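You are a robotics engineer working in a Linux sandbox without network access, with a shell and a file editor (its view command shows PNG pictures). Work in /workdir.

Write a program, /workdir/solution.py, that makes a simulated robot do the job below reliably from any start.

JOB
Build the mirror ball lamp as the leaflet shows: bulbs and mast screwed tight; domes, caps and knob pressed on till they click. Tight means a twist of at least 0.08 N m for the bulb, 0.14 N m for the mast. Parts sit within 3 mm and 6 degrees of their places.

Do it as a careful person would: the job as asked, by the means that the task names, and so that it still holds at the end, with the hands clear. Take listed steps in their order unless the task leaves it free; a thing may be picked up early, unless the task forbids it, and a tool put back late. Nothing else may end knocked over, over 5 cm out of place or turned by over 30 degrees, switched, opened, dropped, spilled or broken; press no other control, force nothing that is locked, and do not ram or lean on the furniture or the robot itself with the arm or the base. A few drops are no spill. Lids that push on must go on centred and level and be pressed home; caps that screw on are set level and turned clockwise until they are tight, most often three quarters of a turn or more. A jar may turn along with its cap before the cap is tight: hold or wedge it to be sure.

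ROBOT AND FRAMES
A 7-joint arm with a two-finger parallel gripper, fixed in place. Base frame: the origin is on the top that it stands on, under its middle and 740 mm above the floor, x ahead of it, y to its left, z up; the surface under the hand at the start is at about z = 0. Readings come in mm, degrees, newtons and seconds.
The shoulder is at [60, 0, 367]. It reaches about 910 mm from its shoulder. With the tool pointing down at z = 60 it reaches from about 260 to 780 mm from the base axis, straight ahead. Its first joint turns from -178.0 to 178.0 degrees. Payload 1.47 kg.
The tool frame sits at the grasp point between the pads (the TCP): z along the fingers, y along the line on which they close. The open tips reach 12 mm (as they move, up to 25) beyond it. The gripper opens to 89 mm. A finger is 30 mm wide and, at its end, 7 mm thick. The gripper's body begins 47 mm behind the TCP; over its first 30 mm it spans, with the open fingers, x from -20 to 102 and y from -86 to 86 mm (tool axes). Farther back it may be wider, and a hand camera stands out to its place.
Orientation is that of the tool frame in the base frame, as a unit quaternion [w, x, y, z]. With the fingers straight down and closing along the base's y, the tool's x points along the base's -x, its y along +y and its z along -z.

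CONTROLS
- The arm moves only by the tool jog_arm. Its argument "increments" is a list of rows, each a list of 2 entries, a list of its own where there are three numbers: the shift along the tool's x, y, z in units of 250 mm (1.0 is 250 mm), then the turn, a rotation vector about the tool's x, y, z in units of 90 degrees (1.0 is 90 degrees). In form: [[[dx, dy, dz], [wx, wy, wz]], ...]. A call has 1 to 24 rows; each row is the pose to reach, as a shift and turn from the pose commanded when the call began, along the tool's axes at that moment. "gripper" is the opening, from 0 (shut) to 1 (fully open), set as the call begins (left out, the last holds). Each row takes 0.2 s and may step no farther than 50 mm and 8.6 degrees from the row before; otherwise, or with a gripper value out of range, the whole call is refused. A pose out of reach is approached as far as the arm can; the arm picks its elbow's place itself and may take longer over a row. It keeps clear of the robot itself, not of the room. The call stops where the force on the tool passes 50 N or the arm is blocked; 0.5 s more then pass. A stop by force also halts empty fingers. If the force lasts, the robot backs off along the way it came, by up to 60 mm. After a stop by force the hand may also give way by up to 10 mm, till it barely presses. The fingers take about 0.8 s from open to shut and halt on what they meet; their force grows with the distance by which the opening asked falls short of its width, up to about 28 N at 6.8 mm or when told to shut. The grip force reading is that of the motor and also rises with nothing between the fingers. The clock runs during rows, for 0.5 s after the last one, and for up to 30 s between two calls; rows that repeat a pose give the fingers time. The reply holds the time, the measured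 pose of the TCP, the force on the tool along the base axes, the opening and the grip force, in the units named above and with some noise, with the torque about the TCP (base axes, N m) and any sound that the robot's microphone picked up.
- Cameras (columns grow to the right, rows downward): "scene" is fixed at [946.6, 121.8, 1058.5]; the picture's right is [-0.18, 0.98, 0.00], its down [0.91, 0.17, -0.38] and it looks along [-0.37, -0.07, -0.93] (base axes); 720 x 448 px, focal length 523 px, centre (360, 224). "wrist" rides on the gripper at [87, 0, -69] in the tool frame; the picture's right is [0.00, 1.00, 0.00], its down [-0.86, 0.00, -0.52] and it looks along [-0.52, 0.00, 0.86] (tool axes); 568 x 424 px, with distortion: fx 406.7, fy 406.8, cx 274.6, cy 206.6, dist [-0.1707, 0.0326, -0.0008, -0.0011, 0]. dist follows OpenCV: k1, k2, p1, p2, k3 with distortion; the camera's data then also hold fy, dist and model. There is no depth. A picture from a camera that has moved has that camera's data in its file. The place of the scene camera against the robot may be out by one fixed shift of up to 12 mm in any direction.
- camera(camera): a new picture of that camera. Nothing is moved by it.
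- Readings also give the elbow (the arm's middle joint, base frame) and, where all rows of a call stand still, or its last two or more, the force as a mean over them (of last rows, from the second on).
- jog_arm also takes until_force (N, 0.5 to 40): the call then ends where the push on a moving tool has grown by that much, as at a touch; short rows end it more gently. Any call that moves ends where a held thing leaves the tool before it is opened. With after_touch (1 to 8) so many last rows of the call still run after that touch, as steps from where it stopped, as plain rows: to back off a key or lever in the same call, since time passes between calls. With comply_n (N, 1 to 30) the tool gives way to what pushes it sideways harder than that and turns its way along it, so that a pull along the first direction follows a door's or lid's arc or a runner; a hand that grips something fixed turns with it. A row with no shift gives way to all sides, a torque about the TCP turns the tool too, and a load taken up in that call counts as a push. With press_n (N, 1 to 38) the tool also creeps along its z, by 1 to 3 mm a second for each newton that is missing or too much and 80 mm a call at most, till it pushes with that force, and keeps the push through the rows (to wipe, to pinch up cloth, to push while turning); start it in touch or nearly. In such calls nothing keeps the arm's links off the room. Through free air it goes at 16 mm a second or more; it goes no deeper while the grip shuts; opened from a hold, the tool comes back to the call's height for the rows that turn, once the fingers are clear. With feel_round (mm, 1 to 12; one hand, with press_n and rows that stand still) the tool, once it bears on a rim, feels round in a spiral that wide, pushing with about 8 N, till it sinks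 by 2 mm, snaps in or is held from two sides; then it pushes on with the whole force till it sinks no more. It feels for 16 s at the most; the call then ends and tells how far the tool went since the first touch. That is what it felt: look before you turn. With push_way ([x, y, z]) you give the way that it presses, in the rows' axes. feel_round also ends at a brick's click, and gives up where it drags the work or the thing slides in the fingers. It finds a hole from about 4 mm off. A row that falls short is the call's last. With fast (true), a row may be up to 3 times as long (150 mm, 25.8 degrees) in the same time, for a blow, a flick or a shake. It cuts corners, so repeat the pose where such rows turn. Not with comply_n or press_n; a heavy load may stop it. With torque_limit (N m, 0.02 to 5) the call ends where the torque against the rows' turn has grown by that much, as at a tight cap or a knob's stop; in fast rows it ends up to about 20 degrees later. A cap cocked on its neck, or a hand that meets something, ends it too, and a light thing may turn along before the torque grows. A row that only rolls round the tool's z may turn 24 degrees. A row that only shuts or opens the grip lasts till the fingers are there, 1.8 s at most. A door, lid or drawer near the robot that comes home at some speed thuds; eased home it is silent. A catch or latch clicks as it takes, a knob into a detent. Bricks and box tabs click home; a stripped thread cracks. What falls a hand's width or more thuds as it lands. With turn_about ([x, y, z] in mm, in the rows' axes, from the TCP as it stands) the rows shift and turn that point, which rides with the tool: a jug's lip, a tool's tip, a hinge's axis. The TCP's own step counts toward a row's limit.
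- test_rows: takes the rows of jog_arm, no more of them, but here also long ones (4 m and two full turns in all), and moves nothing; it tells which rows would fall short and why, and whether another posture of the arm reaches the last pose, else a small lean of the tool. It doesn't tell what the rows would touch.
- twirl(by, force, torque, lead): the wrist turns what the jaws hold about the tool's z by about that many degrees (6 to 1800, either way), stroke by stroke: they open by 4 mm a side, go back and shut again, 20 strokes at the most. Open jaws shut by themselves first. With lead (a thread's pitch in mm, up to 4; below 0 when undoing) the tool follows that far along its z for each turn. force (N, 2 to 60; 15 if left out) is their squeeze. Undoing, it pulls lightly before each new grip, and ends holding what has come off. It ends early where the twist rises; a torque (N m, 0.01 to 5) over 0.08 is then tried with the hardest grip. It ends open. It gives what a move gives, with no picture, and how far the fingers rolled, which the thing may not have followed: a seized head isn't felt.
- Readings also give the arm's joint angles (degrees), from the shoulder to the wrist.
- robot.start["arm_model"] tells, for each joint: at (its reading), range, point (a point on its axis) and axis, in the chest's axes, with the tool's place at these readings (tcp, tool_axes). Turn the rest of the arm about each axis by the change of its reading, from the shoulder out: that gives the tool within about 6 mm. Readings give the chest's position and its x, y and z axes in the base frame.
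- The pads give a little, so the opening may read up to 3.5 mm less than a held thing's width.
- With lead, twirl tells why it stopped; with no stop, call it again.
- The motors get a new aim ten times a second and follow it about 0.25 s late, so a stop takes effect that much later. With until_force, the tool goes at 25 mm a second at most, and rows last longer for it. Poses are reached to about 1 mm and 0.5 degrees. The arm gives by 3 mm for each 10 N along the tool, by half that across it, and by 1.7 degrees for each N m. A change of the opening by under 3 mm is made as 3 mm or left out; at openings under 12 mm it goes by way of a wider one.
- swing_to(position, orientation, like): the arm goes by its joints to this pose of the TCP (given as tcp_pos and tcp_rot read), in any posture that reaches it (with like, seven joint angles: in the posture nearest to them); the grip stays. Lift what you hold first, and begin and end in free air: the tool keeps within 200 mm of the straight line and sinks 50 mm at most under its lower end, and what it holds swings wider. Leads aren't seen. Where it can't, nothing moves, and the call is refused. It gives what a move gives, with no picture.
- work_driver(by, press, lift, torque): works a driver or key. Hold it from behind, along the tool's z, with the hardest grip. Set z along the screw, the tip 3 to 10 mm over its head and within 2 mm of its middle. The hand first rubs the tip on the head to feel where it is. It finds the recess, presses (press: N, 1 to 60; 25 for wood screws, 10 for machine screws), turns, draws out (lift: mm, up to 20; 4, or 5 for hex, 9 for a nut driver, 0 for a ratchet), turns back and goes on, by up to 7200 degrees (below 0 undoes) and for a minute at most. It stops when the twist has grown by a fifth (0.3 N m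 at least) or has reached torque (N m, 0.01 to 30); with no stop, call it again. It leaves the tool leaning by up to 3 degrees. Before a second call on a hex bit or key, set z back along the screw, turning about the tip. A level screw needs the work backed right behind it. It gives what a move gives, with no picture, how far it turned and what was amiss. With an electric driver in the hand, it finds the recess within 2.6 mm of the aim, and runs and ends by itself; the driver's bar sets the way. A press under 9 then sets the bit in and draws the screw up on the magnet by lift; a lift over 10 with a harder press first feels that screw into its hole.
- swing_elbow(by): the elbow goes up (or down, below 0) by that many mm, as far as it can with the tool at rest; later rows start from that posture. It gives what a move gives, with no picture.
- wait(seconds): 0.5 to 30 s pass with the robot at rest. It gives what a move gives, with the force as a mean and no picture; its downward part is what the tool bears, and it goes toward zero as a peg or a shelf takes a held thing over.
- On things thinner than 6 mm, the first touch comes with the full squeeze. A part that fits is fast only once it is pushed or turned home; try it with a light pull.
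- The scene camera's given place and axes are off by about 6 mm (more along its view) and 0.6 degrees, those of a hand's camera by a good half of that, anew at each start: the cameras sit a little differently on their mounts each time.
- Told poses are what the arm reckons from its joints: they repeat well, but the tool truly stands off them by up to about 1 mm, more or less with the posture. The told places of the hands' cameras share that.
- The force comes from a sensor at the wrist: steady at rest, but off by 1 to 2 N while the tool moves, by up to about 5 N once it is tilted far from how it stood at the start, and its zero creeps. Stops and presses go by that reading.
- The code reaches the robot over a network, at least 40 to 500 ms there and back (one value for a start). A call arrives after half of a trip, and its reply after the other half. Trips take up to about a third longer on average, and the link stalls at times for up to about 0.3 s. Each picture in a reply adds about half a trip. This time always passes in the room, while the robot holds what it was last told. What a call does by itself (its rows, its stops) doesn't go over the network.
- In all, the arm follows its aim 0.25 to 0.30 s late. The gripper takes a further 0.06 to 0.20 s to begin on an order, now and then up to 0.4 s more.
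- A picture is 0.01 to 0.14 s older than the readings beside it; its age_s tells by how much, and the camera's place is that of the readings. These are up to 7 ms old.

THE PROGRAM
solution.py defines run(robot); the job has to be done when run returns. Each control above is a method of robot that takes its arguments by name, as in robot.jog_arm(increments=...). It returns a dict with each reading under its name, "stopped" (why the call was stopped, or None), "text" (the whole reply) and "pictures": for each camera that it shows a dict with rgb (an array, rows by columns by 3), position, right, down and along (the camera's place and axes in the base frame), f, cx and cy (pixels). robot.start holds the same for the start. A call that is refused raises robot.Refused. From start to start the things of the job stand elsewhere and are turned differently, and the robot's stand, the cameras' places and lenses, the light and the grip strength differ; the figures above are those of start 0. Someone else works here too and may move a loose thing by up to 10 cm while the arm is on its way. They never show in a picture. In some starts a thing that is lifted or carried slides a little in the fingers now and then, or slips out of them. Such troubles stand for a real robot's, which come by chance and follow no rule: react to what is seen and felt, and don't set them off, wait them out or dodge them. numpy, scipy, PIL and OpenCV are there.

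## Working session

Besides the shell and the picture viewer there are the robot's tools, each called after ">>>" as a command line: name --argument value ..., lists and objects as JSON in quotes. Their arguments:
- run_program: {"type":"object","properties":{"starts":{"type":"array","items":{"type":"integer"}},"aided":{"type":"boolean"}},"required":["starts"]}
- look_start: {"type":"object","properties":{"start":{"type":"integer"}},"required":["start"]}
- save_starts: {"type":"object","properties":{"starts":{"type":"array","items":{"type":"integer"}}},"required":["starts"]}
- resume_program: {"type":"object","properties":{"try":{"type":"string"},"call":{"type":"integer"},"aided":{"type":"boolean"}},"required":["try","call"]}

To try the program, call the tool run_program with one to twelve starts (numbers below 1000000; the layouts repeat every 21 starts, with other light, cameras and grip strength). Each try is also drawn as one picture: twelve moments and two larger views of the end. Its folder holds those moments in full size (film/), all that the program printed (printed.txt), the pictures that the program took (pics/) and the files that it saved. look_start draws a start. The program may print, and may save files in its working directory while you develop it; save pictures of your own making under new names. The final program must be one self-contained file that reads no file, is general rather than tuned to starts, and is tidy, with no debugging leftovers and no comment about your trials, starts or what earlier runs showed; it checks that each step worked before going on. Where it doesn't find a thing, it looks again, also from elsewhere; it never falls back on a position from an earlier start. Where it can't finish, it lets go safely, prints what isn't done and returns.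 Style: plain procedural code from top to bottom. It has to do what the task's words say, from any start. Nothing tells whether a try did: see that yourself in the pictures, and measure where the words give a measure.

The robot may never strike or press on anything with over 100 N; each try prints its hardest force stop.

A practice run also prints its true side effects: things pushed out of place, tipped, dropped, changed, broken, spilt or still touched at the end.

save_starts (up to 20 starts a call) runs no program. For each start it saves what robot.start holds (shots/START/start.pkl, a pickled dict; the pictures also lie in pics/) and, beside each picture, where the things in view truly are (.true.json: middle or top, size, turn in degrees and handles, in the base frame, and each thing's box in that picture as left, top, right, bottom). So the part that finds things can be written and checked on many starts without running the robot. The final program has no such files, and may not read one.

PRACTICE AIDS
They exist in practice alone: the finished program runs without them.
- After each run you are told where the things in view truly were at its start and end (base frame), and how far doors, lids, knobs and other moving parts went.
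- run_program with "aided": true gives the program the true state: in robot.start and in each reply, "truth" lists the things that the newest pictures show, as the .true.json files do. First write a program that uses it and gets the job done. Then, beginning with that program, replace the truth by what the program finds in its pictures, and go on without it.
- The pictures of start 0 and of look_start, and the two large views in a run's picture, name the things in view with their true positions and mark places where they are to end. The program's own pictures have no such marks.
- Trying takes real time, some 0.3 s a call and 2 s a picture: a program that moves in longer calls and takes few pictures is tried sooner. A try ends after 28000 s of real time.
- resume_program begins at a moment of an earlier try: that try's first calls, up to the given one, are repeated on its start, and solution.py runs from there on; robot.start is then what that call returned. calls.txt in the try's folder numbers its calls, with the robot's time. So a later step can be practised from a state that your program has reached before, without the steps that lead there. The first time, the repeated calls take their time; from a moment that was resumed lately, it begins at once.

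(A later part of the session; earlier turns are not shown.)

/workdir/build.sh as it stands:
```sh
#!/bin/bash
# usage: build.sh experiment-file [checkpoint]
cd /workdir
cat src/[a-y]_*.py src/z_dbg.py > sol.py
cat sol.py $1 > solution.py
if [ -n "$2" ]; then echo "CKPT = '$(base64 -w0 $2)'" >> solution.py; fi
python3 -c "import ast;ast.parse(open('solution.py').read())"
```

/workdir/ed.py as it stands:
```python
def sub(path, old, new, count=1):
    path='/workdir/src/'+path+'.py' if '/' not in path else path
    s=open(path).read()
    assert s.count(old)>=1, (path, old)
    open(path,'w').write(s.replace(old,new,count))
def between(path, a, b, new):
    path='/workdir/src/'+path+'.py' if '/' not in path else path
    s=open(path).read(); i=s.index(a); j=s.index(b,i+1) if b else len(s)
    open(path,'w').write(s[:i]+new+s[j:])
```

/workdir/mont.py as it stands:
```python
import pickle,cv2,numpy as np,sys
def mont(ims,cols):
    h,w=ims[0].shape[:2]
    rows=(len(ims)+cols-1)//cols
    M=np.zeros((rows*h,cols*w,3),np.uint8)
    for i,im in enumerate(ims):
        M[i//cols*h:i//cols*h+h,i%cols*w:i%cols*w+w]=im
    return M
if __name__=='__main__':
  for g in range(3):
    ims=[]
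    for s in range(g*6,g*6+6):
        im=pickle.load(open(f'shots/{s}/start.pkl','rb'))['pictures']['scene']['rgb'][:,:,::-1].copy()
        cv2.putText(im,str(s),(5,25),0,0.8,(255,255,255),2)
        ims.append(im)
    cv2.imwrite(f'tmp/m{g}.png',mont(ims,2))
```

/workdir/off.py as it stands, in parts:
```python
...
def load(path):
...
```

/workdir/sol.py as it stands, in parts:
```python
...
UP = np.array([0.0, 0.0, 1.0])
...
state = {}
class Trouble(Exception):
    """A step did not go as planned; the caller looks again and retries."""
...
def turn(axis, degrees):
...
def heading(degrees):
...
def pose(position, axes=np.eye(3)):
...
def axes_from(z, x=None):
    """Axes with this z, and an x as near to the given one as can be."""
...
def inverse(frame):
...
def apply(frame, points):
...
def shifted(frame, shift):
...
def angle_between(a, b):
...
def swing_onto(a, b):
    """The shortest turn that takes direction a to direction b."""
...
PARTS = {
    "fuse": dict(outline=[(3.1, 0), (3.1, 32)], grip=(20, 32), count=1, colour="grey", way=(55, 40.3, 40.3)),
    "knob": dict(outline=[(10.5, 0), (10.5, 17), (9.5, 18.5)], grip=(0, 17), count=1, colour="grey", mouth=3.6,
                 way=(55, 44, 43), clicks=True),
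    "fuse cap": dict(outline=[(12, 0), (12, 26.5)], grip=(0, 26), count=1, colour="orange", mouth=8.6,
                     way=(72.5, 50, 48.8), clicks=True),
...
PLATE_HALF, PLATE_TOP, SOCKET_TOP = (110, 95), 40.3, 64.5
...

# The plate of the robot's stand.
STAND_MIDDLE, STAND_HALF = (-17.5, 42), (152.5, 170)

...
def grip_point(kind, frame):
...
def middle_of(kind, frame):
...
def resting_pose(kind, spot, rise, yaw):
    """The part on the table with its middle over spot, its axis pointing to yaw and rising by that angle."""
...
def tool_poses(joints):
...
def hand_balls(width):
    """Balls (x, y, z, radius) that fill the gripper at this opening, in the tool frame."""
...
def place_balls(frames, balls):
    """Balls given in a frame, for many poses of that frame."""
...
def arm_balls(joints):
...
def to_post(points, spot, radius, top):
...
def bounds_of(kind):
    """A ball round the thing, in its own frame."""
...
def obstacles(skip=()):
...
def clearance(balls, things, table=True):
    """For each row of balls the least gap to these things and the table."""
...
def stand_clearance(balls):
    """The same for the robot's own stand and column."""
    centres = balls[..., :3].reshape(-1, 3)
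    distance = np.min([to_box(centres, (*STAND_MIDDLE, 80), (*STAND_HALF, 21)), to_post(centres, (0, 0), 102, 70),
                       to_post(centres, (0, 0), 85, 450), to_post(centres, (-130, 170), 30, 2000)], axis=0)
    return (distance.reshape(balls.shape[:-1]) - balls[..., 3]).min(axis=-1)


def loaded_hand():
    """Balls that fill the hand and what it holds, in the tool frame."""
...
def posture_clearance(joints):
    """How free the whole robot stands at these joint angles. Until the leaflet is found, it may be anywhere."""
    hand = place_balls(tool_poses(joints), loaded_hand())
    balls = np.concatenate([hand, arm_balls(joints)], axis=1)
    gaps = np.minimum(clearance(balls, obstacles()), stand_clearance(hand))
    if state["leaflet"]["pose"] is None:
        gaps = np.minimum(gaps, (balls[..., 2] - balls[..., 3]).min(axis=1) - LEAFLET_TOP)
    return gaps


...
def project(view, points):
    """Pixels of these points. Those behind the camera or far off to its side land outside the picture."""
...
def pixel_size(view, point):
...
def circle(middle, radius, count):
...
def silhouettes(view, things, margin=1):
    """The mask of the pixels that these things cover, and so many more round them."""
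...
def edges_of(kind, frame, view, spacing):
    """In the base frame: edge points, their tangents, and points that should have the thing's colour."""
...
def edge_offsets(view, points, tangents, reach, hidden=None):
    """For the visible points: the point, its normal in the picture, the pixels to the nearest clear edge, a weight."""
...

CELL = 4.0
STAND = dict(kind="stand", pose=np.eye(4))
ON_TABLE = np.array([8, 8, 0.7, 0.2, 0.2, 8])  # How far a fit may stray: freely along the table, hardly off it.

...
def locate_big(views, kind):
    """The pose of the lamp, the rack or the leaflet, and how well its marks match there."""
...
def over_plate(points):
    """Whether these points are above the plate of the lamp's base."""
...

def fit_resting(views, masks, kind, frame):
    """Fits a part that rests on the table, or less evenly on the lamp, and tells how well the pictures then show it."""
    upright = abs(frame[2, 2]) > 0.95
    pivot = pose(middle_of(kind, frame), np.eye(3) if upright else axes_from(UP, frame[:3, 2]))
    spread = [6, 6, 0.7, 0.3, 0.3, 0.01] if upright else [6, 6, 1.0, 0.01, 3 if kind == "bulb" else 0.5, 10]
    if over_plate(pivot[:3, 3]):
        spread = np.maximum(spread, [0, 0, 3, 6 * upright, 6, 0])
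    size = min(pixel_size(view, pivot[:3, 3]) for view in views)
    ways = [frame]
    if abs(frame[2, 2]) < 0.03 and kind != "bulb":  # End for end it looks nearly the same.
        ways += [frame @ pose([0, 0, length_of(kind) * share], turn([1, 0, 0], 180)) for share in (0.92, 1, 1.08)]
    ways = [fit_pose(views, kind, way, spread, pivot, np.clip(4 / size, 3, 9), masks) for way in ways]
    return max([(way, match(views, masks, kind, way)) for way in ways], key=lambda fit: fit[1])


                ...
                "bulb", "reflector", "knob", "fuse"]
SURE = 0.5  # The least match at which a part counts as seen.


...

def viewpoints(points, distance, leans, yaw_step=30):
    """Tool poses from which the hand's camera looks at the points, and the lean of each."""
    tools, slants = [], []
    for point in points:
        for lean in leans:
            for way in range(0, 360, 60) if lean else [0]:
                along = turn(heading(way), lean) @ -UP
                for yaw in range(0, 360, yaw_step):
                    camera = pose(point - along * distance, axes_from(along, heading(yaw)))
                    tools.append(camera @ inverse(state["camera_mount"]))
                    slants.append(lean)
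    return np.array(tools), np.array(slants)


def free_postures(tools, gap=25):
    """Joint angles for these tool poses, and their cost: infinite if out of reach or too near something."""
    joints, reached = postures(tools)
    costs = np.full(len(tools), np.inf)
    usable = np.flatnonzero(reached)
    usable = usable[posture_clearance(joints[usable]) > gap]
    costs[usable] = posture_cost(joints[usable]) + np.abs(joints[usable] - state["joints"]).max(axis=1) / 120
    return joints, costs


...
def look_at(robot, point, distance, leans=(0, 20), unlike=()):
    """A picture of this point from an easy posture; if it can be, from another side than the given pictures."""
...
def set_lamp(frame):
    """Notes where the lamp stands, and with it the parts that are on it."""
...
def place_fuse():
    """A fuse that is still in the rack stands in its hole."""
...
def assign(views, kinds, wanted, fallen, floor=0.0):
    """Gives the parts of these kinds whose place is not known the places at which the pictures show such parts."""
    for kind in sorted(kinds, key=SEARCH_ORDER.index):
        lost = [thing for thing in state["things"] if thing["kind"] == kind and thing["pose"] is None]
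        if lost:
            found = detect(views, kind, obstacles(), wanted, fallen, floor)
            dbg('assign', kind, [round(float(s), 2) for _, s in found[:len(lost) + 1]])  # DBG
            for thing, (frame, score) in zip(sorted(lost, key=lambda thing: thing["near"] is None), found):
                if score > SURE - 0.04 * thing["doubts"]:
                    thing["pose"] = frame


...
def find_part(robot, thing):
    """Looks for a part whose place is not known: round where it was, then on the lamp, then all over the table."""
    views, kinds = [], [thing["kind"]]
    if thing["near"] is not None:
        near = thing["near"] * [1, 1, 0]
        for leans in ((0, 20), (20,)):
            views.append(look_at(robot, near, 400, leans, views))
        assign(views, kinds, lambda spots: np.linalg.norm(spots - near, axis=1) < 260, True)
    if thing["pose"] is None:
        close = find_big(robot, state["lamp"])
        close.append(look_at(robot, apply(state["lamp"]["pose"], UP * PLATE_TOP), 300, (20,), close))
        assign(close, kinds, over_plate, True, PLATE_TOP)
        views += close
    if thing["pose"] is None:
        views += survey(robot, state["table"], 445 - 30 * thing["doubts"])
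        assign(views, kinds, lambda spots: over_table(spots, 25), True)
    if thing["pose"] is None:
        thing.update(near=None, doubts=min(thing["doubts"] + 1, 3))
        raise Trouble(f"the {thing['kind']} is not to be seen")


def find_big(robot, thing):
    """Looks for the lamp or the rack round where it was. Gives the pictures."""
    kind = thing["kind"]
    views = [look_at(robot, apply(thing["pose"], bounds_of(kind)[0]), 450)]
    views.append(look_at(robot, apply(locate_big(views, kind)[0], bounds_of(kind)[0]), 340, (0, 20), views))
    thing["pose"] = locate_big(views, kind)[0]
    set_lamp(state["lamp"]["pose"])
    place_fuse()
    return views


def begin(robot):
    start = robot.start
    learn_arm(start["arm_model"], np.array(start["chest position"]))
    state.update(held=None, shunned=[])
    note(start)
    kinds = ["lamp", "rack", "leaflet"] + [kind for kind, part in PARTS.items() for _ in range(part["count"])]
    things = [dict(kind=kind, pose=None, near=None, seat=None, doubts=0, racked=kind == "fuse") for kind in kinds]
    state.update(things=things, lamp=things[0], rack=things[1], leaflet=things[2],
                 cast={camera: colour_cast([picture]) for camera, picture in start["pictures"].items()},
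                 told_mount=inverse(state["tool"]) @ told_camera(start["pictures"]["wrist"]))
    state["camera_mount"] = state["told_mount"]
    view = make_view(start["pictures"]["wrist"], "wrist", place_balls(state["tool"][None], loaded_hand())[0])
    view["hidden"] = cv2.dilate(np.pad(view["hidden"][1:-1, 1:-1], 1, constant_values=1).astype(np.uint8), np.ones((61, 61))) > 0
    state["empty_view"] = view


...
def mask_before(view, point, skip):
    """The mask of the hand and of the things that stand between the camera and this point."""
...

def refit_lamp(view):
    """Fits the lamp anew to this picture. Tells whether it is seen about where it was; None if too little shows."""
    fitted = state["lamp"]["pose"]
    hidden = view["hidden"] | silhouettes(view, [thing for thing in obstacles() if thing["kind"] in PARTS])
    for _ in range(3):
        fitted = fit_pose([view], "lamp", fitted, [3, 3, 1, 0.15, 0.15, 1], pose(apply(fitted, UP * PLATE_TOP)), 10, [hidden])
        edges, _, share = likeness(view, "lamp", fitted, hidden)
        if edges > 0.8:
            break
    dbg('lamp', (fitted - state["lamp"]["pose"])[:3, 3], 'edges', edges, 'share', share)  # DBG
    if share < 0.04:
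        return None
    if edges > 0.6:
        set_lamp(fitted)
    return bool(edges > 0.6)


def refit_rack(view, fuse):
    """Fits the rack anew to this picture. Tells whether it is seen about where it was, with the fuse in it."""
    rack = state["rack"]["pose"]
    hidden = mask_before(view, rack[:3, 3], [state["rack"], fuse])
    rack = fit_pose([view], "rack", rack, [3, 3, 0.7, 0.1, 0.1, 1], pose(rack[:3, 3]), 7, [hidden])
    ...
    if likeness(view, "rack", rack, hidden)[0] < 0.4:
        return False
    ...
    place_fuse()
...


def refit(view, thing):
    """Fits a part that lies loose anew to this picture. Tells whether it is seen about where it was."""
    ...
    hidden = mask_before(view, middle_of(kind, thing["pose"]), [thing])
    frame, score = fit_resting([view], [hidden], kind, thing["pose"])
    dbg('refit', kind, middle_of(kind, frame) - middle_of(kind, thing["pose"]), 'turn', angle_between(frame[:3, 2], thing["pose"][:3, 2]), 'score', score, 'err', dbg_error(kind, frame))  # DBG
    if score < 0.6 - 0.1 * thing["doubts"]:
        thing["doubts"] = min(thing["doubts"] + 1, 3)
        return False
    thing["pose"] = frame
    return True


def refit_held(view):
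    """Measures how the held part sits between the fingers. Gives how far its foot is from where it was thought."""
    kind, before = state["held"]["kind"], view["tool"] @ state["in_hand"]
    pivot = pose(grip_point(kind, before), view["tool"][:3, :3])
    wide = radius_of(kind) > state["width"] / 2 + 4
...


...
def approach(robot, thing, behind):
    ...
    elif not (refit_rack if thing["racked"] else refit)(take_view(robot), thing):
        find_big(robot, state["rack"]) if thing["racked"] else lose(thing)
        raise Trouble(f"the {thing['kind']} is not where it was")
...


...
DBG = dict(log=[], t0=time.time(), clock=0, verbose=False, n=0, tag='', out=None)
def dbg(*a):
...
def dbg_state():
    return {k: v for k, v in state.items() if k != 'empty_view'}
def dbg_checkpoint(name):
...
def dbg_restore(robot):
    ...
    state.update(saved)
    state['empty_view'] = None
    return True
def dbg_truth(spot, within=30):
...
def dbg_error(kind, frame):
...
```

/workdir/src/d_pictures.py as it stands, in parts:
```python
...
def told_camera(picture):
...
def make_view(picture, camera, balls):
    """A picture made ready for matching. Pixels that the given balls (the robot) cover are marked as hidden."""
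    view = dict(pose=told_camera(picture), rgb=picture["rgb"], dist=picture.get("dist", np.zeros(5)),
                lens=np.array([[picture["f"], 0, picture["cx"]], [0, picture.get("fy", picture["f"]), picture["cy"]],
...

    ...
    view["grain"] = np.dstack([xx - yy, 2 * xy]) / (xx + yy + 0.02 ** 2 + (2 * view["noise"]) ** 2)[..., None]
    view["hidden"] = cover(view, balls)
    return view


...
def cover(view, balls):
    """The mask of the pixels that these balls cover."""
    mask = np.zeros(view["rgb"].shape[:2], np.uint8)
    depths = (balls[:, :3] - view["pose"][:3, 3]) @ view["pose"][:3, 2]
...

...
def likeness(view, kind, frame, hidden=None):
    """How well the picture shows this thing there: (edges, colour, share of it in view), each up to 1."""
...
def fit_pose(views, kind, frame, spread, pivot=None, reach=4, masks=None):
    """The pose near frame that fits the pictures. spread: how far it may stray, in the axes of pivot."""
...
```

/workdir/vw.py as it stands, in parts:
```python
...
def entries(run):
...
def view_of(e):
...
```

```bash
cd /workdir && cat > t_moves.py <<'EOF'
"""t_moves.py run : jumps of things on the table (truth, or belief for small parts)"""
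import sys; from vw import *
for run in sys.argv[1:]:
    last={}
    for e in entries(run):
        L=[(t['name'],np.array(t['centre'])) for t in e['truth'] or []]
        L+=[('~'+t['kind'],t['pose'][:3,3].round()) for t in e['state'].get('things',[]) if t['kind'] in('knob','top cap','mast') and t['pose'] is not None]
        for name,c in L:
            if name in ('reflector','bulb'):
                if c[2]<20 and name in last and min(np.linalg.norm(c-p) for p in last[name])>4 and e['tag']: print(run,name,e['n'],e['tag'],c.tolist())
                last.setdefault(name,[]).append(c); continue
            if name in last and np.linalg.norm(c-last[name][0])>4 and abs(c[2]-last[name][0][2])<3 and c[2]<46:
                p=last[name][0]; print(run,name,last[name][1],'->',e['n'],e['tag'],p.tolist(),c.tolist(),'d',np.linalg.norm(c-p).round(),'r',np.hypot(*p[:2]).round(),np.hypot(*c[:2]).round())
            last[name]=(c,e['n'])
EOF
python3 t_moves.py 023_start43 023_start45 023_start46 023_start47 023_start49 022_start21 022_start34; cut -c1-160 runs/023_start45/dbg.txt | sed -n '/before 11 mast/,/before 12/p' | head -30
```

```text
023_start43 ~knob 52 -> 68 pre knob [632.0, 336.0, 1.0] [669.0, 286.0, -0.0] d 62.0 r 716.0 728.0
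023_start43 bulb 368 pre bulb [412.0, -163.0, 13.0]
023_start45 ~knob 750 -> 754 hover ball [385.0, -375.0, 43.0] [158.0, -388.0, 43.0] d 227.0 r 537.0 419.0
023_start45 ~knob 763 -> 766 hover ball [158.0, -388.0, 43.0] [384.0, -375.0, 44.0] d 226.0 r 419.0 537.0
023_start46 ~knob 65 -> 79 pre fuse cap [841.0, 135.0, 0.0] [920.0, 173.0, 0.0] d 88.0 r 852.0 936.0
023_start49 fuse cap 108 -> 117 pre fuse cap [841.0, 300.0, 14.0] [908.0, 322.0, 14.0] d 71.0 r 893.0 963.0
022_start21 reflector 240 pre bulb [-1061.0, 115.0, -720.0]
022_start21 reflector 259 hover bulb [-1260.0, -18.0, -720.0]
022_start21 lamp base 264 -> 267 hover bulb [558.0, 163.0, 41.0] [555.0, 153.0, 42.0] d 10.0 r 581.0 576.0
022_start21 ~knob 264 -> 267 hover bulb [568.0, 105.0, 43.0] [614.0, 203.0, 44.0] d 108.0 r 578.0 647.0
022_start21 bulb 286 pre bulb [216.0, -358.0, 13.0]
022_start21 lamp base 301 -> 312 put bulb [552.0, 152.0, 33.0] [547.0, 148.0, 33.0] d 6.0 r 573.0 567.0
022_start21 lamp base 337 -> 342 put bulb [546.0, 147.0, 33.0] [542.0, 143.0, 33.0] d 6.0 r 565.0 561.0
022_start21 ~knob 337 -> 342 put bulb [610.0, 188.0, 43.0] [606.0, 179.0, 43.0] d 10.0 r 638.0 632.0
022_start21 lamp base 357 -> 362 put bulb [540.0, 141.0, 33.0] [535.0, 138.0, 33.0] d 6.0 r 558.0 553.0
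022_start21 ~knob 357 -> 362 put bulb [606.0, 179.0, 43.0] [601.0, 169.0, 42.0] d 11.0 r 632.0 624.0
022_start21 lamp base 383 -> 388 put bulb [532.0, 137.0, 33.0] [527.0, 135.0, 33.0] d 5.0 r 549.0 544.0
022_start21 ~knob 383 -> 388 put bulb [601.0, 169.0, 42.0] [596.0, 160.0, 43.0] d 10.0 r 624.0 617.0
022_start21 ~knob 405 -> 410 put bulb [596.0, 160.0, 43.0] [592.0, 155.0, 43.0] d 6.0 r 617.0 612.0
022_start21 bulb 418 pre bulb [185.0, -358.0, 13.0]
022_start34 bulb 238 pre bulb [491.0, -1.0, 13.0]
022_start34 bulb 238 pre bulb [558.0, 251.0, 13.0]
022_start34 yellow dome 234 -> 238 pre bulb [613.0, 298.0, 25.0] [678.0, 558.0, 25.0] d 268.0 r 682.0 878.0
022_start34 bulb 238 pre bulb [1595.0, -36.0, -727.0]
022_start34 ~knob 263 -> 266 hover bulb [472.0, 93.0, 43.0] [523.0, 162.0, 42.0] d 86.0 r 481.0 548.0
022_start34 reflector 271 put bulb [888.0, -121.0, -684.0]
022_start34 reflector 271 put bulb [1003.0, -1750.0, -720.0]
022_start34 reflector 271 put bulb [831.0, -216.0, -684.0]
022_start34 reflector 271 put bulb [1278.0, -970.0, -732.0]
022_start34 bulb 271 put bulb [722.0, 573.0, 13.0]
022_start34 yellow dome 266 -> 271 put bulb [678.0, 558.0, 25.0] [677.0, 640.0, 25.0] d 82.0 r 878.0 932.0
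022_start34 green dome 266 -> 271 put bulb [435.0, -169.0, 25.0] [438.0, -150.0, 25.0] d 19.0 r 467.0 463.0
022_start34 bulb 271 put bulb [887.0, -121.0, -657.0]
022_start34 reflector 279 pre bulb [1152.0, -2273.0, -720.0]
022_start34 bulb 279 pre bulb [137.0, -360.0, 13.0]
022_start34 ~knob 299 -> 301 hover bulb [523.0, 162.0, 43.0] [565.0, -85.0, 43.0] d 251.0 r 548.0 571.0
022_start34 ~knob 305 -> 308 hover bulb [565.0, -85.0, 43.0] [588.0, -152.0, 43.0] d 71.0 r 571.0 607.0
022_start34 ~knob 312 -> 315 hover bulb [588.0, -152.0, 43.0] [580.0, -153.0, 43.0] d 8.0 r 607.0 600.0
022_start34 ~knob 319 -> 321 put bulb [580.0, -153.0, 43.0] [587.0, -145.0, 43.0] d 11.0 r 600.0 605.0
022_start34 bulb 329 pre bulb [431.0, 115.0, 13.0]
022_start34 ~knob 340 -> 343 hover bulb [587.0, -145.0, 43.0] [578.0, -108.0, 43.0] d 38.0 r 605.0 588.0
022_start34 ~knob 347 -> 349 hover bulb [578.0, -108.0, 43.0] [277.0, 122.0, 43.0] d 379.0 r 588.0 303.0
390|1067 checkpoint before 11 mast
390|1067 ===== mast c10.4/sl-50/tilt44/o18
394|1079 refit mast [0.2,0.09,-0.55] turn 0.48 score 0.78 err -
401|1092 grip mast 14.0 expected 14.0 F [1.2,-0.2,1.0]
402|1094 carry 4.0
405|1102 lamp [-0.7,-0.8,2.5] edges 0.4 share 0.26
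410|1113 carry 3.9
413|1120 lamp [-0.3,-0.5,1.3] edges 0.41 share 0.25
418|1129 carry 3.9
421|1137 lamp [-0.4,-0.6,1.6] edges 0.4 share 0.25
426|1148 carry 3.9
429|1154 lamp [0.6,0.7,1.0] edges 0.42 share 0.25
434|1164 carry 3.9
437|1170 lamp [-0.3,-0.0,1.3] edges 0.41 share 0.25
442|1180 TROUBLE the mast can't be brought over its place
442|1180 checkpoint trouble
442|1180 carry 2.0
444|1185 held mast foot [0.19,-0.81,0.16] turn 0.39 [0.76,0.64,0.66,0.66,0.64,0.63,0.52,0.52] err -
447|1194    . z 30.3 F [0.6,-0.4,1.4] T [0.04,-0.03,0.04] w 14.0 {'stopped': 'row 16: touch'}
447|1194 put mast [0.44,-0.03,-0.43] [-0.2,-0.7,1.3]
449|1197 ===== mast c7.5/sl-30/tilt64/o18
453|1207 refit mast [0.12,-0.89,-0.3] turn 0.34 score 0.78 err -
460|1220 grip mast 14.0 expected 14.0 F [0.2,0.2,1.7]
461|1222 carry 1.6
464|1228 lamp [0.42,0.32,-0.25] edges 0.97 share 0.34
464|1228 held mast foot [0.4,0.4,-1.5] turn 0.1 [0.82,0.66,0.61,0.37,0.63,0.54,0.58,0.56] err -
470|1241    . z 109.3 F [0.1,1.4,0.1] T [-0.01,0.01,0.08] w 14.0 {'stopped': 'row 7: touch'}
472|1244 down [-0.1,0.0,57.3] [-0.5,1.1,2.6]
473|1246    . z 101.6 F [0.4,0.8,1.3] T [0.09,0.02,0.0] w 14.0 {'stopped': 'row 5: touch'}
473|1246 down [1.4,0.1,49.7] [0.0,0.3,1.1]
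```

View /workdir/runs/023_start47/film.png

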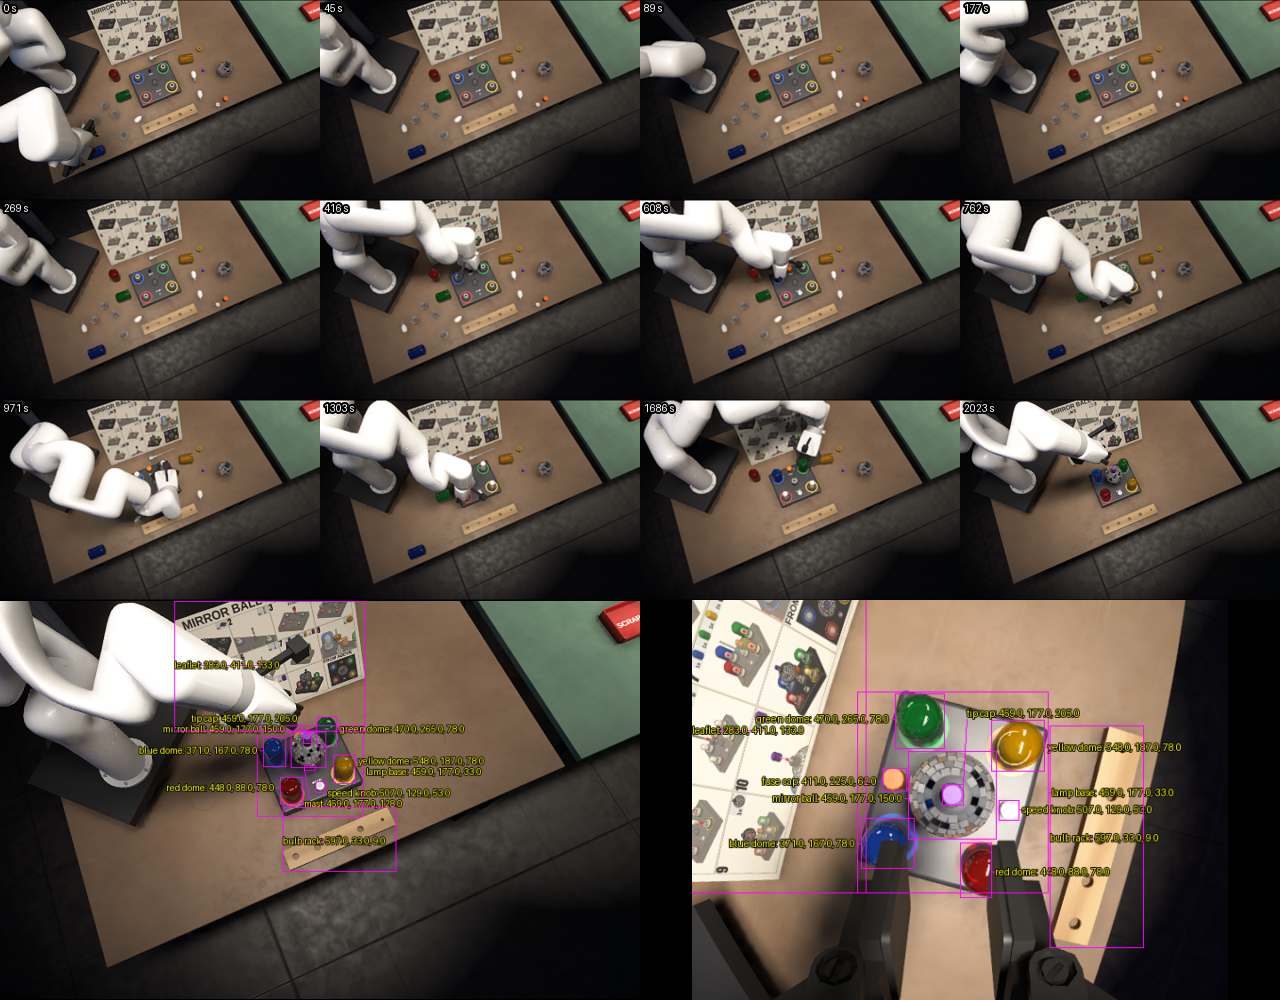

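```bash
cd /workdir && cut -c1-160 runs/023_start45/dbg.txt | sed -n '/before 17 ball/,/before 18/p' | grep -E "lamp|held|down"; python3 vw.py 023_start45 405 $(cut -c1-160 runs/023_start45/dbg.txt | sed -n '/before 17 ball/,/before 18/p' | grep -E " lamp" | head -2 | cut -d'|' -f1 | tr '\n' ' ') 748 750
```

```text
745|1868 lamp [-0.3,1.1,0.1] edges 1.0 share 0.01
754|1887 lamp [0.47,0.25,0.04] edges 0.0 share 0.0
754|1887 held ball foot [8.5,9.4,0.1] turn 8.9 [0.7,0.65,0.67,0.19,0.7,0.64,0.35,0.17] err [-0.6,-0.5,0.1] tilt 6/9
757|1892 lamp [4.7,-2.4,0.0] edges 0.16 share 0.08
766|1912 lamp [-0.4,-0.08,0.06] edges 0.98 share 0.05
766|1912 held ball foot [-0.9,0.61,-0.18] turn 0.69 [0.77,0.7,0.67,0.48,0.44,0.66,0.17,0.16] err [-1.1,0.5,0.1] tilt 3/1
776|1932 down [0.7,0.1,104.1] [-0.2,0.7,1.3]
779|1935 lamp [0.53,-0.33,-0.48] edges 0.96 share 0.09
5
```

View /workdir/tmp/o.png

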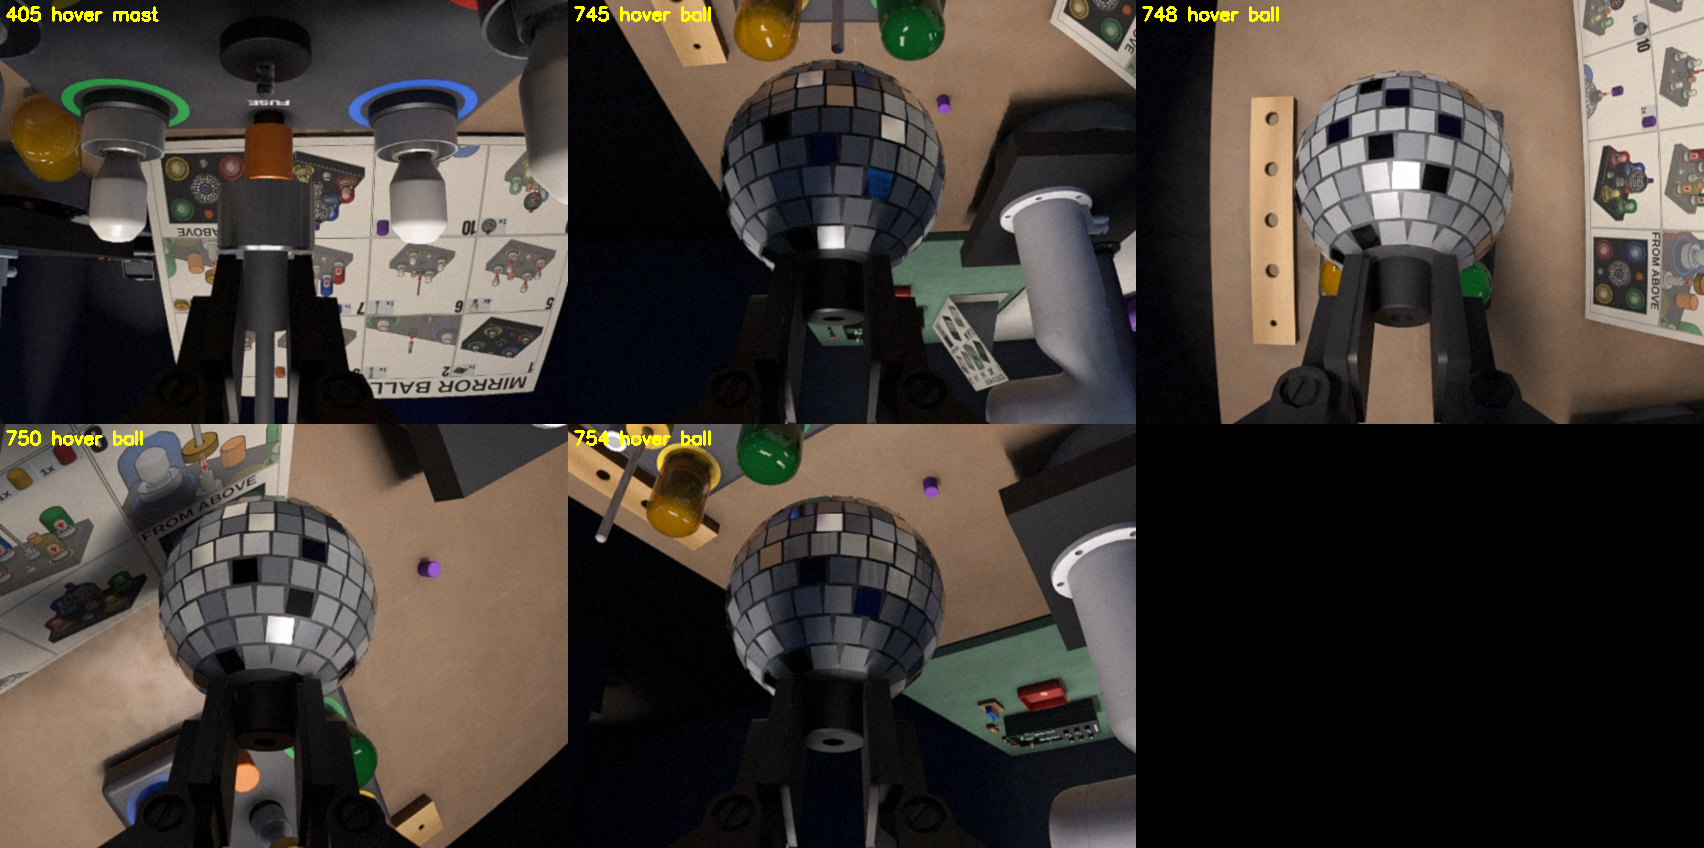

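```bash
cd /workdir && python3 - <<'EOF'
from vw import *
e=[e for e in entries('023_start45') if e['n']==405][0]; v=view_of(e); st=S.state
hidden = v["hidden"] | S.silhouettes(v, [t for t in S.obstacles() if t["kind"] in S.PARTS])
p,t,_=S.edges_of('lamp',st['lamp']['pose'],v,1.5)
pts,n,off,w=S.edge_offsets(v,p,t,2.5,hidden)
im=cv2.resize(v['rgb'][:,:,::-1].copy(),None,fx=2.5,fy=2.5,interpolation=cv2.INTER_CUBIC)
for q,o,ww in zip(S.project(v,pts),off,w):
    g=ww*np.exp(-.5*(o/1.8)**2); cv2.circle(im,tuple(np.rint(q*2.5+.75).astype(int)),2,(0,int(255*g),int(255*(1-g))),-1)
cv2.imwrite('tmp/o.png',im[:520])
EOF
```

```text
(no output)
```

View /workdir/tmp/o.png

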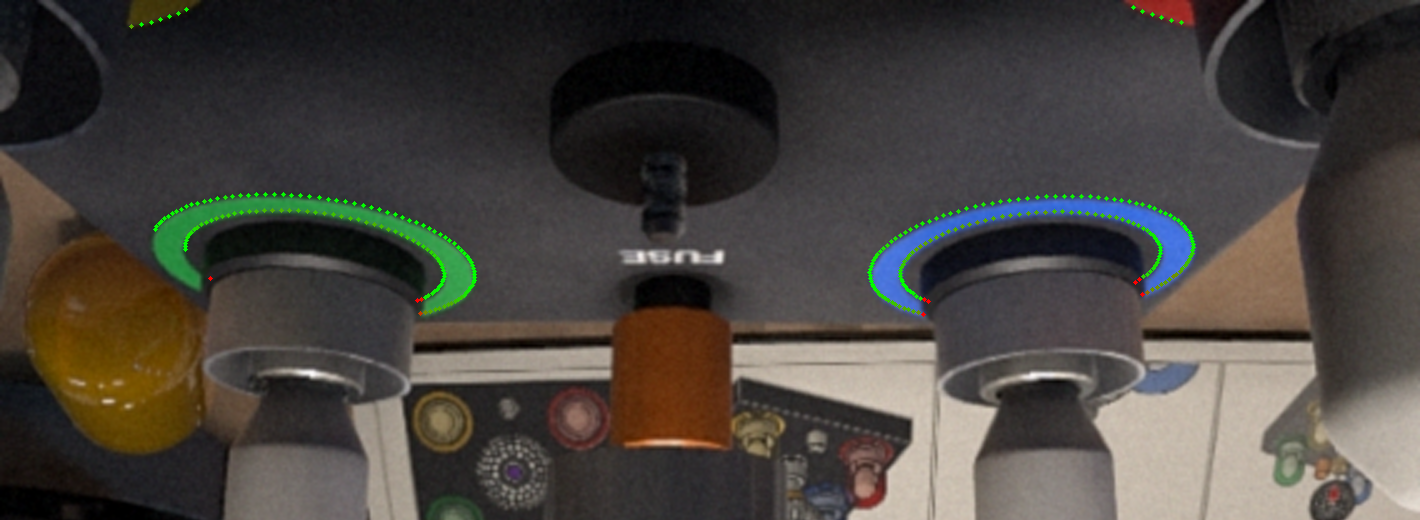

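```bash
cd /workdir && python3 - <<'EOF'
from ed import *
between('i_handling','def refit_lamp','def refit_rack','')
g='g_looking'
between(g,'def find_big','def begin','''def refit_lamp(view, guess=None):
    """Fits the lamp anew to this picture. Tells whether it is seen about where it was; None if too little shows."""
    before = state["lamp"]["pose"]
    set_lamp(before if guess is None else guess)
    hidden = view["hidden"] | silhouettes(view, [thing for thing in obstacles() if thing["kind"] in PARTS])
    fitted, fits = state["lamp"]["pose"], []
    for reach in (3, 10, 10):
        fitted = fit_pose([view], "lamp", fitted, [3, 3, 1, 0.15, 0.15, 1], pose(apply(fitted, UP * PLATE_TOP)), reach, [hidden])
        fits.append((*likeness(view, "lamp", fitted, hidden)[::2], fitted))
        if fits[-1][0] > 0.8:
            break
    edges, share, fitted = max(fits, key=lambda fit: fit[0])
    dbg('lamp', (fitted - before)[:3, 3], 'edges', edges, 'share', share, len(fits))  # DBG
    seen = None if share < 0.04 else bool(edges > 0.6)
    set_lamp(fitted if seen else before)
    return seen


def find_lamp(robot):
    """Looks at the lamp, and for it if it is gone, till a fresh picture bears its place out. Gives the pictures."""
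    views, guess = [], state["lamp"]["pose"]
    for _ in range(5):
        views.append(look_at(robot, apply(guess, UP * PLATE_TOP), 380, (0, 20), views))
        if refit_lamp(views[-1], guess):
            return views
        guess = locate_big(views, "lamp")[0]
    raise Trouble("the lamp is not to be seen")


def find_rack(robot):
    """Looks for the rack round where it was."""
    views, middle = [], bounds_of("rack")[0]
    for distance in (450, 340):
        views.append(look_at(robot, apply(state["rack"]["pose"], middle), distance, (0, 20), views))
        state["rack"]["pose"] = locate_big(views, "rack")[0]
    place_fuse()


''')
sub(g,'''        close = find_big(robot, state["lamp"])
        close.append(look_at(robot, apply(state["lamp"]["pose"], UP * PLATE_TOP), 300, (20,), close))
''','''        close = find_lamp(robot)
        for _ in range(2):
            close.append(look_at(robot, apply(state["lamp"]["pose"], UP * PLATE_TOP), 300, (20,), close))
''')
sub('i_handling','find_big(robot, state["lamp"])','find_lamp(robot)')
sub('i_handling','find_big(robot, state["rack"])','find_rack(robot)')
sub('j_building','find_big(robot, state["lamp"])','find_lamp(robot)')
between(g,'def viewpoints','def free_postures','''def sight_line():
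    """The frame in the tool's axes whose z is the camera's line of sight, or the freest one past a held part."""
    if not state["held"]:
        return state["camera_mount"]
    probe = dict(state["empty_view"], pose=state["camera_mount"])
    room = cv2.distanceTransform(np.pad(~cover(probe, loaded_hand()), 1).astype(np.uint8), cv2.DIST_L2, 3)
    row, column = np.unravel_index(room.argmax(), room.shape)
    return state["camera_mount"] @ pose([0, 0, 0], swing_onto(UP, np.linalg.solve(probe["lens"], [column, row, 1])))


def viewpoints(points, distance, leans, yaw_step=30):
    """Tool poses from which the hand's camera looks at the points, and the lean of each."""
    cameras, slants = [], []
    for point in points:
        for lean in leans:
            for way in range(0, 360, 60) if lean else [0]:
                along = turn(heading(way), lean) @ -UP
                for yaw in range(0, 360, yaw_step):
                    cameras.append(pose(point - along * distance, axes_from(along, heading(yaw))))
                    slants.append(lean)
    return np.array(cameras) @ inverse(sight_line()), np.array(slants)


''')
sub(g,'''    state["empty_view"] = view''','''    state["empty_view"] = {name: view[name] for name in ("lens", "dist", "hidden")}''')
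sub('d_pictures','''view = dict(pose=told_camera(picture), rgb=picture["rgb"], dist''','''view = dict(pose=told_camera(picture), hidden=np.zeros(picture["rgb"].shape[:2], bool), dist''')
s=open('src/d_pictures.py').read().replace('view["rgb"].shape[:2]','view["hidden"].shape'); open('src/d_pictures.py','w').write(s)
sub('d_pictures','''    view["hidden"] = cover(view, balls)
''','''    view["hidden"] = cover(view, balls)
    view["rgb"] = picture["rgb"]  # DBG
''')
sub('z_dbg',"    return {k: v for k, v in state.items() if k != 'empty_view'}","    return dict(state)")
sub('z_dbg',"    state['empty_view'] = None\n","""    if 'empty_view' not in state:
        state['empty_view'] = dict(lens=np.array([[406.7, 0, 274.6], [0, 406.8, 206.6], [0, 0, 1]]), dist=[-0.17, 0.03, 0, 0, 0], hidden=np.pad(np.zeros((250, 508), bool), ((30, 144), (30, 30)), constant_values=1))
    for t in state['things']: t.setdefault('match', 0.7)
""")
# detection thresholds
sub(g,'''SURE = 0.5  # The least match at which a part counts as seen.
''','')
sub(g,'''                if score > SURE - 0.04 * thing["doubts"]:
                    thing["pose"] = frame''','''                if score > (0.5 if PARTS[kind]["colour"] == "grey" else 0.4) - 0.04 * thing["doubts"]:
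                    thing.update(pose=frame, match=score)''')
sub(g,'near=None, seat=None, doubts=0, racked=kind == "fuse") for kind in kinds]','near=None, seat=None, match=0.7, doubts=0, racked=kind == "fuse")\n              for kind in kinds]')
between('i_handling','    frame, score = fit_resting([view], [hidden], kind, thing["pose"])','def refit_held','''    frame, score = fit_resting([view], [hidden], kind, thing["pose"])
    if score < 0.8 * thing["match"]:
        frame, score = max([(frame, score)] + [fit_resting([view], [hidden], kind, shifted(frame, 4 * heading(way)))
                                               for way in range(0, 360, 60)], key=lambda fit: fit[1])
    dbg('refit', kind, middle_of(kind, frame) - middle_of(kind, thing["pose"]), 'turn', angle_between(frame[:3, 2], thing["pose"][:3, 2]), 'score', score, 'of', thing["match"], 'err', dbg_error(kind, frame))  # DBG
    if score < (0.7 - 0.1 * thing["doubts"]) * thing["match"]:
        thing["doubts"] = min(thing["doubts"] + 1, 3)
        return False
    thing["pose"] = frame
    return True


''')
# the pole of the stand
sub('b_parts','''STAND_MIDDLE, STAND_HALF = (-17.5, 42), (152.5, 170)''','''STAND_MIDDLE, STAND_HALF, STAND_POLE = (-17.5, 42), (152.5, 170), (-130, 170)''')
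sub('b_parts',"# The plate of the robot's stand.","# The plate of the robot's stand, and the pole on it.")
sub('c_room','to_post(centres, (-130, 170), 30, 2000)','to_post(centres, STAND_POLE, 30, 2000)')
sub('c_room','''    gaps = np.minimum(clearance(balls, obstacles()), stand_clearance(hand))
''','''    pole = np.linalg.norm(balls[..., :2] - STAND_POLE, axis=2) - balls[..., 3] - 50
    gaps = np.min([clearance(balls, obstacles()), stand_clearance(hand), pole.min(axis=1)], axis=0)
''')
EOF
./build.sh empty.py && cat > t_refit.py <<'EOF'
import sys; from vw import *
for run,ns in (('023_start43',(368,510,513,722)),('023_start47',(515,841)),('022_start38',(825,215,247,284,340)),('023_start45',(510,405,745,757,766))):
    for e in entries(run):
        if e['n'] not in ns: continue
        S.DBG['truth']=e['truth']; v=view_of(e); st=S.state; tag,kind=e['tag'].split(' ',1)
        for t in st['things']: t.setdefault('doubts',0); t['match']=.85
        if tag=='pre':
            th=min([t for t in st['things'] if t['kind']==kind and t['pose'] is not None],key=lambda t:np.linalg.norm(t['pose'][:3,3]-S.apply(v['tool'],[0,0,100])))
            S.refit(v,th)
        else: S.refit_lamp(v)
EOF
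python3 t_refit.py; python3 - <<'EOF'
import pickle,numpy as np, sol as S
_,st=pickle.load(open('runs/023_start47/ckpt_512.pkl','rb')); S.state.update(st)
for q in ([96.7,-16.6,3.6,140.6,-25.2,37.2,23.1],[105.5,-13.3,6.4,135.6,-21.8,41.7,33.0],[113.9,-11.8,3.9,133.5,-21.1,43.7,38.6],[115.0,-12.0,2.6,133.8,-21.1,43.4,38.4],[122.3,-10.2,1.4,131.4,-20.5,45.8,44.2],[147.8,-3.8,-0.7,122.2,-15.7,54.4,65.4],[159.4,-12.1,-33.7,130.7,-29.8,48.7,51.3]):
    q=np.array([q]); b=S.arm_balls(q)[0]; h=S.place_balls(S.tool_poses(q),S.hand_balls(89))[0]
    print(q[0,0],[(np.linalg.norm(x[:,:2]-S.STAND_POLE,axis=1)-x[:,3]).min().round() for x in (b,h)], S.tool_poses(q)[0,:3,3].round())
EOF
```

```text
0|0 refit bulb [-8.1,-1.5,1.2] turn 3.5 score 0.89 of 0.85 err [-0.0,-1.5,-1.7] tilt 92/90
0|0 refit blue dome [0.8,-1.0,-2.1] turn 177.7 score 0.75 of 0.85 err [-0.5,-6.2,4.8] tilt 90/90
0|0 refit blue dome [-1.5,-4.3,4.1] turn 1.6 score 0.65 of 0.85 err [1.1,-1.9,0.7] tilt 90/91
0|0 refit ball [0.95,0.17,-0.23] turn 0.16 score 0.59 of 0.85 err [0.3,-1.2,0.3] tilt 0/0
0|0 refit fuse cap [-1.1,0.5,0.4] turn 0.01 score 0.49 of 0.85 err [0.7,-3.0,0.3] tilt 0/0
0|0 refit blue dome [-3.9,-1.9,-4.5] turn 0.79 score 0.67 of 0.85 err [2.0,2.1,5.3] tilt 90/89
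0|0 refit bulb [0.07,0.56,0.54] turn 0.66 score 0.89 of 0.85 err [-0.1,-0.9,-0.7] tilt 92/90
0|0 refit bulb [-0.8,1.3,0.4] turn 0.62 score 0.89 of 0.85 err [0.5,-0.6,-0.4] tilt 92/91
0|0 refit bulb [1.1,-0.2,0.1] turn 0.86 score 0.87 of 0.85 err [-1.2,-0.2,-1.2] tilt 92/91
0|0 refit bulb [0.19,-0.26,0.5] turn 1.2 score 0.85 of 0.85 err [1.1,-1.8,-0.7] tilt 92/90
0|0 refit red dome [-4.8,3.7,-0.1] turn 170.7 score 0.62 of 0.85 err [-10.8,4.2,0.8] tilt 90/90
0|0 lamp [0.27,-0.19,0.62] edges 0.94 share 0.26 1
0|0 refit blue dome [0.39,0.76,0.48] turn 0.15 score 0.54 of 0.85 err [-0.9,-0.7,1.1] tilt 0/0
0|0 lamp [-0.2,1.1,0.1] edges 1.0 share 0.01 1
0|0 lamp [-0.01,-0.03,0.13] edges 0.44 share 0.07 3
0|0 lamp [-0.41,-0.08,0.07] edges 0.98 share 0.05 1
96.7 [np.float64(108.0), np.float64(211.0)] [ 18. 450. 334.]
105.5 [np.float64(69.0), np.float64(179.0)] [-73. 442. 337.]
113.9 [np.float64(52.0), np.float64(164.0)] [-119.  430.  338.]
115.0 [np.float64(54.0), np.float64(164.0)] [-117.  430.  338.]
122.3 [np.float64(34.0), np.float64(151.0)] [-163.  412.  337.]
147.8 [np.float64(-21.0), np.float64(147.0)] [-320.  296.  338.]
159.4 [np.float64(52.0), np.float64(151.0)] [-163.  412.  337.]
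```

```bash
cd /workdir && python3 - <<'EOF'
from ed import *
sub('c_room','- balls[..., 3] - 50','- balls[..., 3] - 65')
sub('i_handling','''    if score < 0.8 * thing["match"]:
        frame, score = max([(frame, score)] + [fit_resting([view], [hidden], kind, shifted(frame, 4 * heading(way)))
                                               for way in range(0, 360, 60)], key=lambda fit: fit[1])
''','')
sub('i_handling','(0.7 - 0.1 * thing["doubts"])','(0.77 - 0.12 * thing["doubts"])')
between('e_finding','def fit_resting','    size = min(pixel_size(view, pivot','''def fit_resting(views, masks, kind, frame):
    """Fits a part that rests on the table, or less evenly on the lamp, and tells how well the pictures then show it."""
    middle, upright = middle_of(kind, frame), abs(frame[2, 2]) > 0.95
    pivot = pose(middle, np.eye(3) if upright else axes_from(UP, frame[:3, 2]))
    spread = [6, 6, ZP[0], ZP[2], ZP[2], 0.01] if upright else [6, 6, ZP[1], 0.01, 3 if kind == "bulb" else ZP[3], 10]
    if over_plate(middle):
        spread = np.maximum(spread, [0, 0, 3, 6 * upright, 6, 0])
    elif ZP[4]:
        rise = 90 - angle_between(frame[:3, 2], UP)
        sunk = middle - middle_of(kind, resting_pose(kind, middle, rise, 0))
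        frame = shifted(frame, -UP * sunk[2])
''')
sub('e_finding','CELL = 4.0\n','CELL = 4.0\nZP = [0.7, 1.0, 0.3, 0.5, 0]\n')
EOF
./build.sh empty.py; cat > t_pre.py <<'EOF'
import sys,collections; from vw import *
S.dbg=lambda *a:None
NAMES={'knob':'speed knob','top cap':'tip cap','ball':'mirror ball'}
V=[[.7,1,.3,.5,0],[.2,.2,.3,.3,1],[.07,.07,.1,.1,1]]
res=collections.defaultdict(list)
for run in sys.argv[1:]:
    for e in entries(run):
        if not e['tag'].startswith('pre') or e['state']['held']: continue
        kind=e['tag'][4:]; st=e['state']
        L=[t for t in st['things'] if t['kind']==kind and t['pose'] is not None and t['seat'] is None and not t['racked']]
        if not L: continue
        th=min(L,key=lambda t:np.linalg.norm(t['pose'][:3,3]-S.apply(e['tool'],[0,0,100])))
        if np.linalg.norm(S.grip_point(kind,th['pose'])-S.apply(e['tool'],[0,0,90]))>40: continue
        T=[t for t in e['truth'] if t['name']==NAMES.get(kind,kind)]
        if not T: continue
        c=min([np.array(t['centre']) for t in T],key=lambda c:np.linalg.norm(c-S.middle_of(kind,th['pose'])))
        if np.linalg.norm(c-S.middle_of(kind,th['pose']))>12: continue
        v=view_of(e); hid=S.mask_before(v,S.middle_of(kind,th['pose']),[th]); row=[c-S.middle_of(kind,th['pose'])]
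        for zp in V:
            S.ZP[:]=zp; f,s=S.fit_resting([v],[hid],kind,th['pose']); row.append(c-S.middle_of(kind,f))
        res[('dome' if 'dome' in kind else kind, abs(th['pose'][2,2])>.9)].append(row)
for k,r in res.items():
    r=np.array(r); h=np.hypot(r[...,0],r[...,1])
    print(k,len(r),'xy rms',np.sqrt((h**2).mean(0)).round(1),'max',h.max(0).round(1),'z mean',r[...,2].mean(0).round(1),'sd',r[...,2].std(0).round(1))
EOF
python3 t_pre.py 023_start43 023_start45 023_start47 022_start38 022_start21
```

```text
('fuse cap', np.True_) 7 xy rms [1.7 1.8 1.9 1.9] max [2.5 3.1 3.1 3.1] z mean [0.7 0.8 0.7 0.7] sd [0.2 0.3 0.  0. ]
('reflector', np.True_) 20 xy rms [1.2 1.  1.  1. ] max [1.7 1.7 1.4 1.4] z mean [0.4 0.1 0.5 0.5] sd [0.5 0.6 0.  0. ]
('bulb', np.False_) 25 xy rms [3.1 1.9 1.8 1.8] max [8.7 5.4 5.  5. ] z mean [-0.1 -0.5 -0.2 -0.2] sd [0.5 0.5 0.5 0.5]
('dome', np.False_) 16 xy rms [3.  2.5 2.4 2.3] max [7.2 6.3 7.1 7. ] z mean [ 1.3  1.3 -0.1 -0.1] sd [1.3 1.6 0.2 0.2]
('dome', np.True_) 6 xy rms [0.9 0.9 1.  1. ] max [1.4 1.1 1.2 1.1] z mean [0.9 1.3 0.6 0.5] sd [0.6 0.8 0.1 0. ]
('collar', np.True_) 4 xy rms [1.4 1.5 1.6 1.6] max [1.7 2.6 2.6 2.6] z mean [0.9 1.3 0.5 0.5] sd [0.3 0.4 0.  0. ]
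('ball', np.True_) 6 xy rms [1.5 1.3 1.3 1.2] max [1.8 2.1 2.1 2.1] z mean [ 0.  0. -0. -0.] sd [0.2 0.3 0.  0. ]
```

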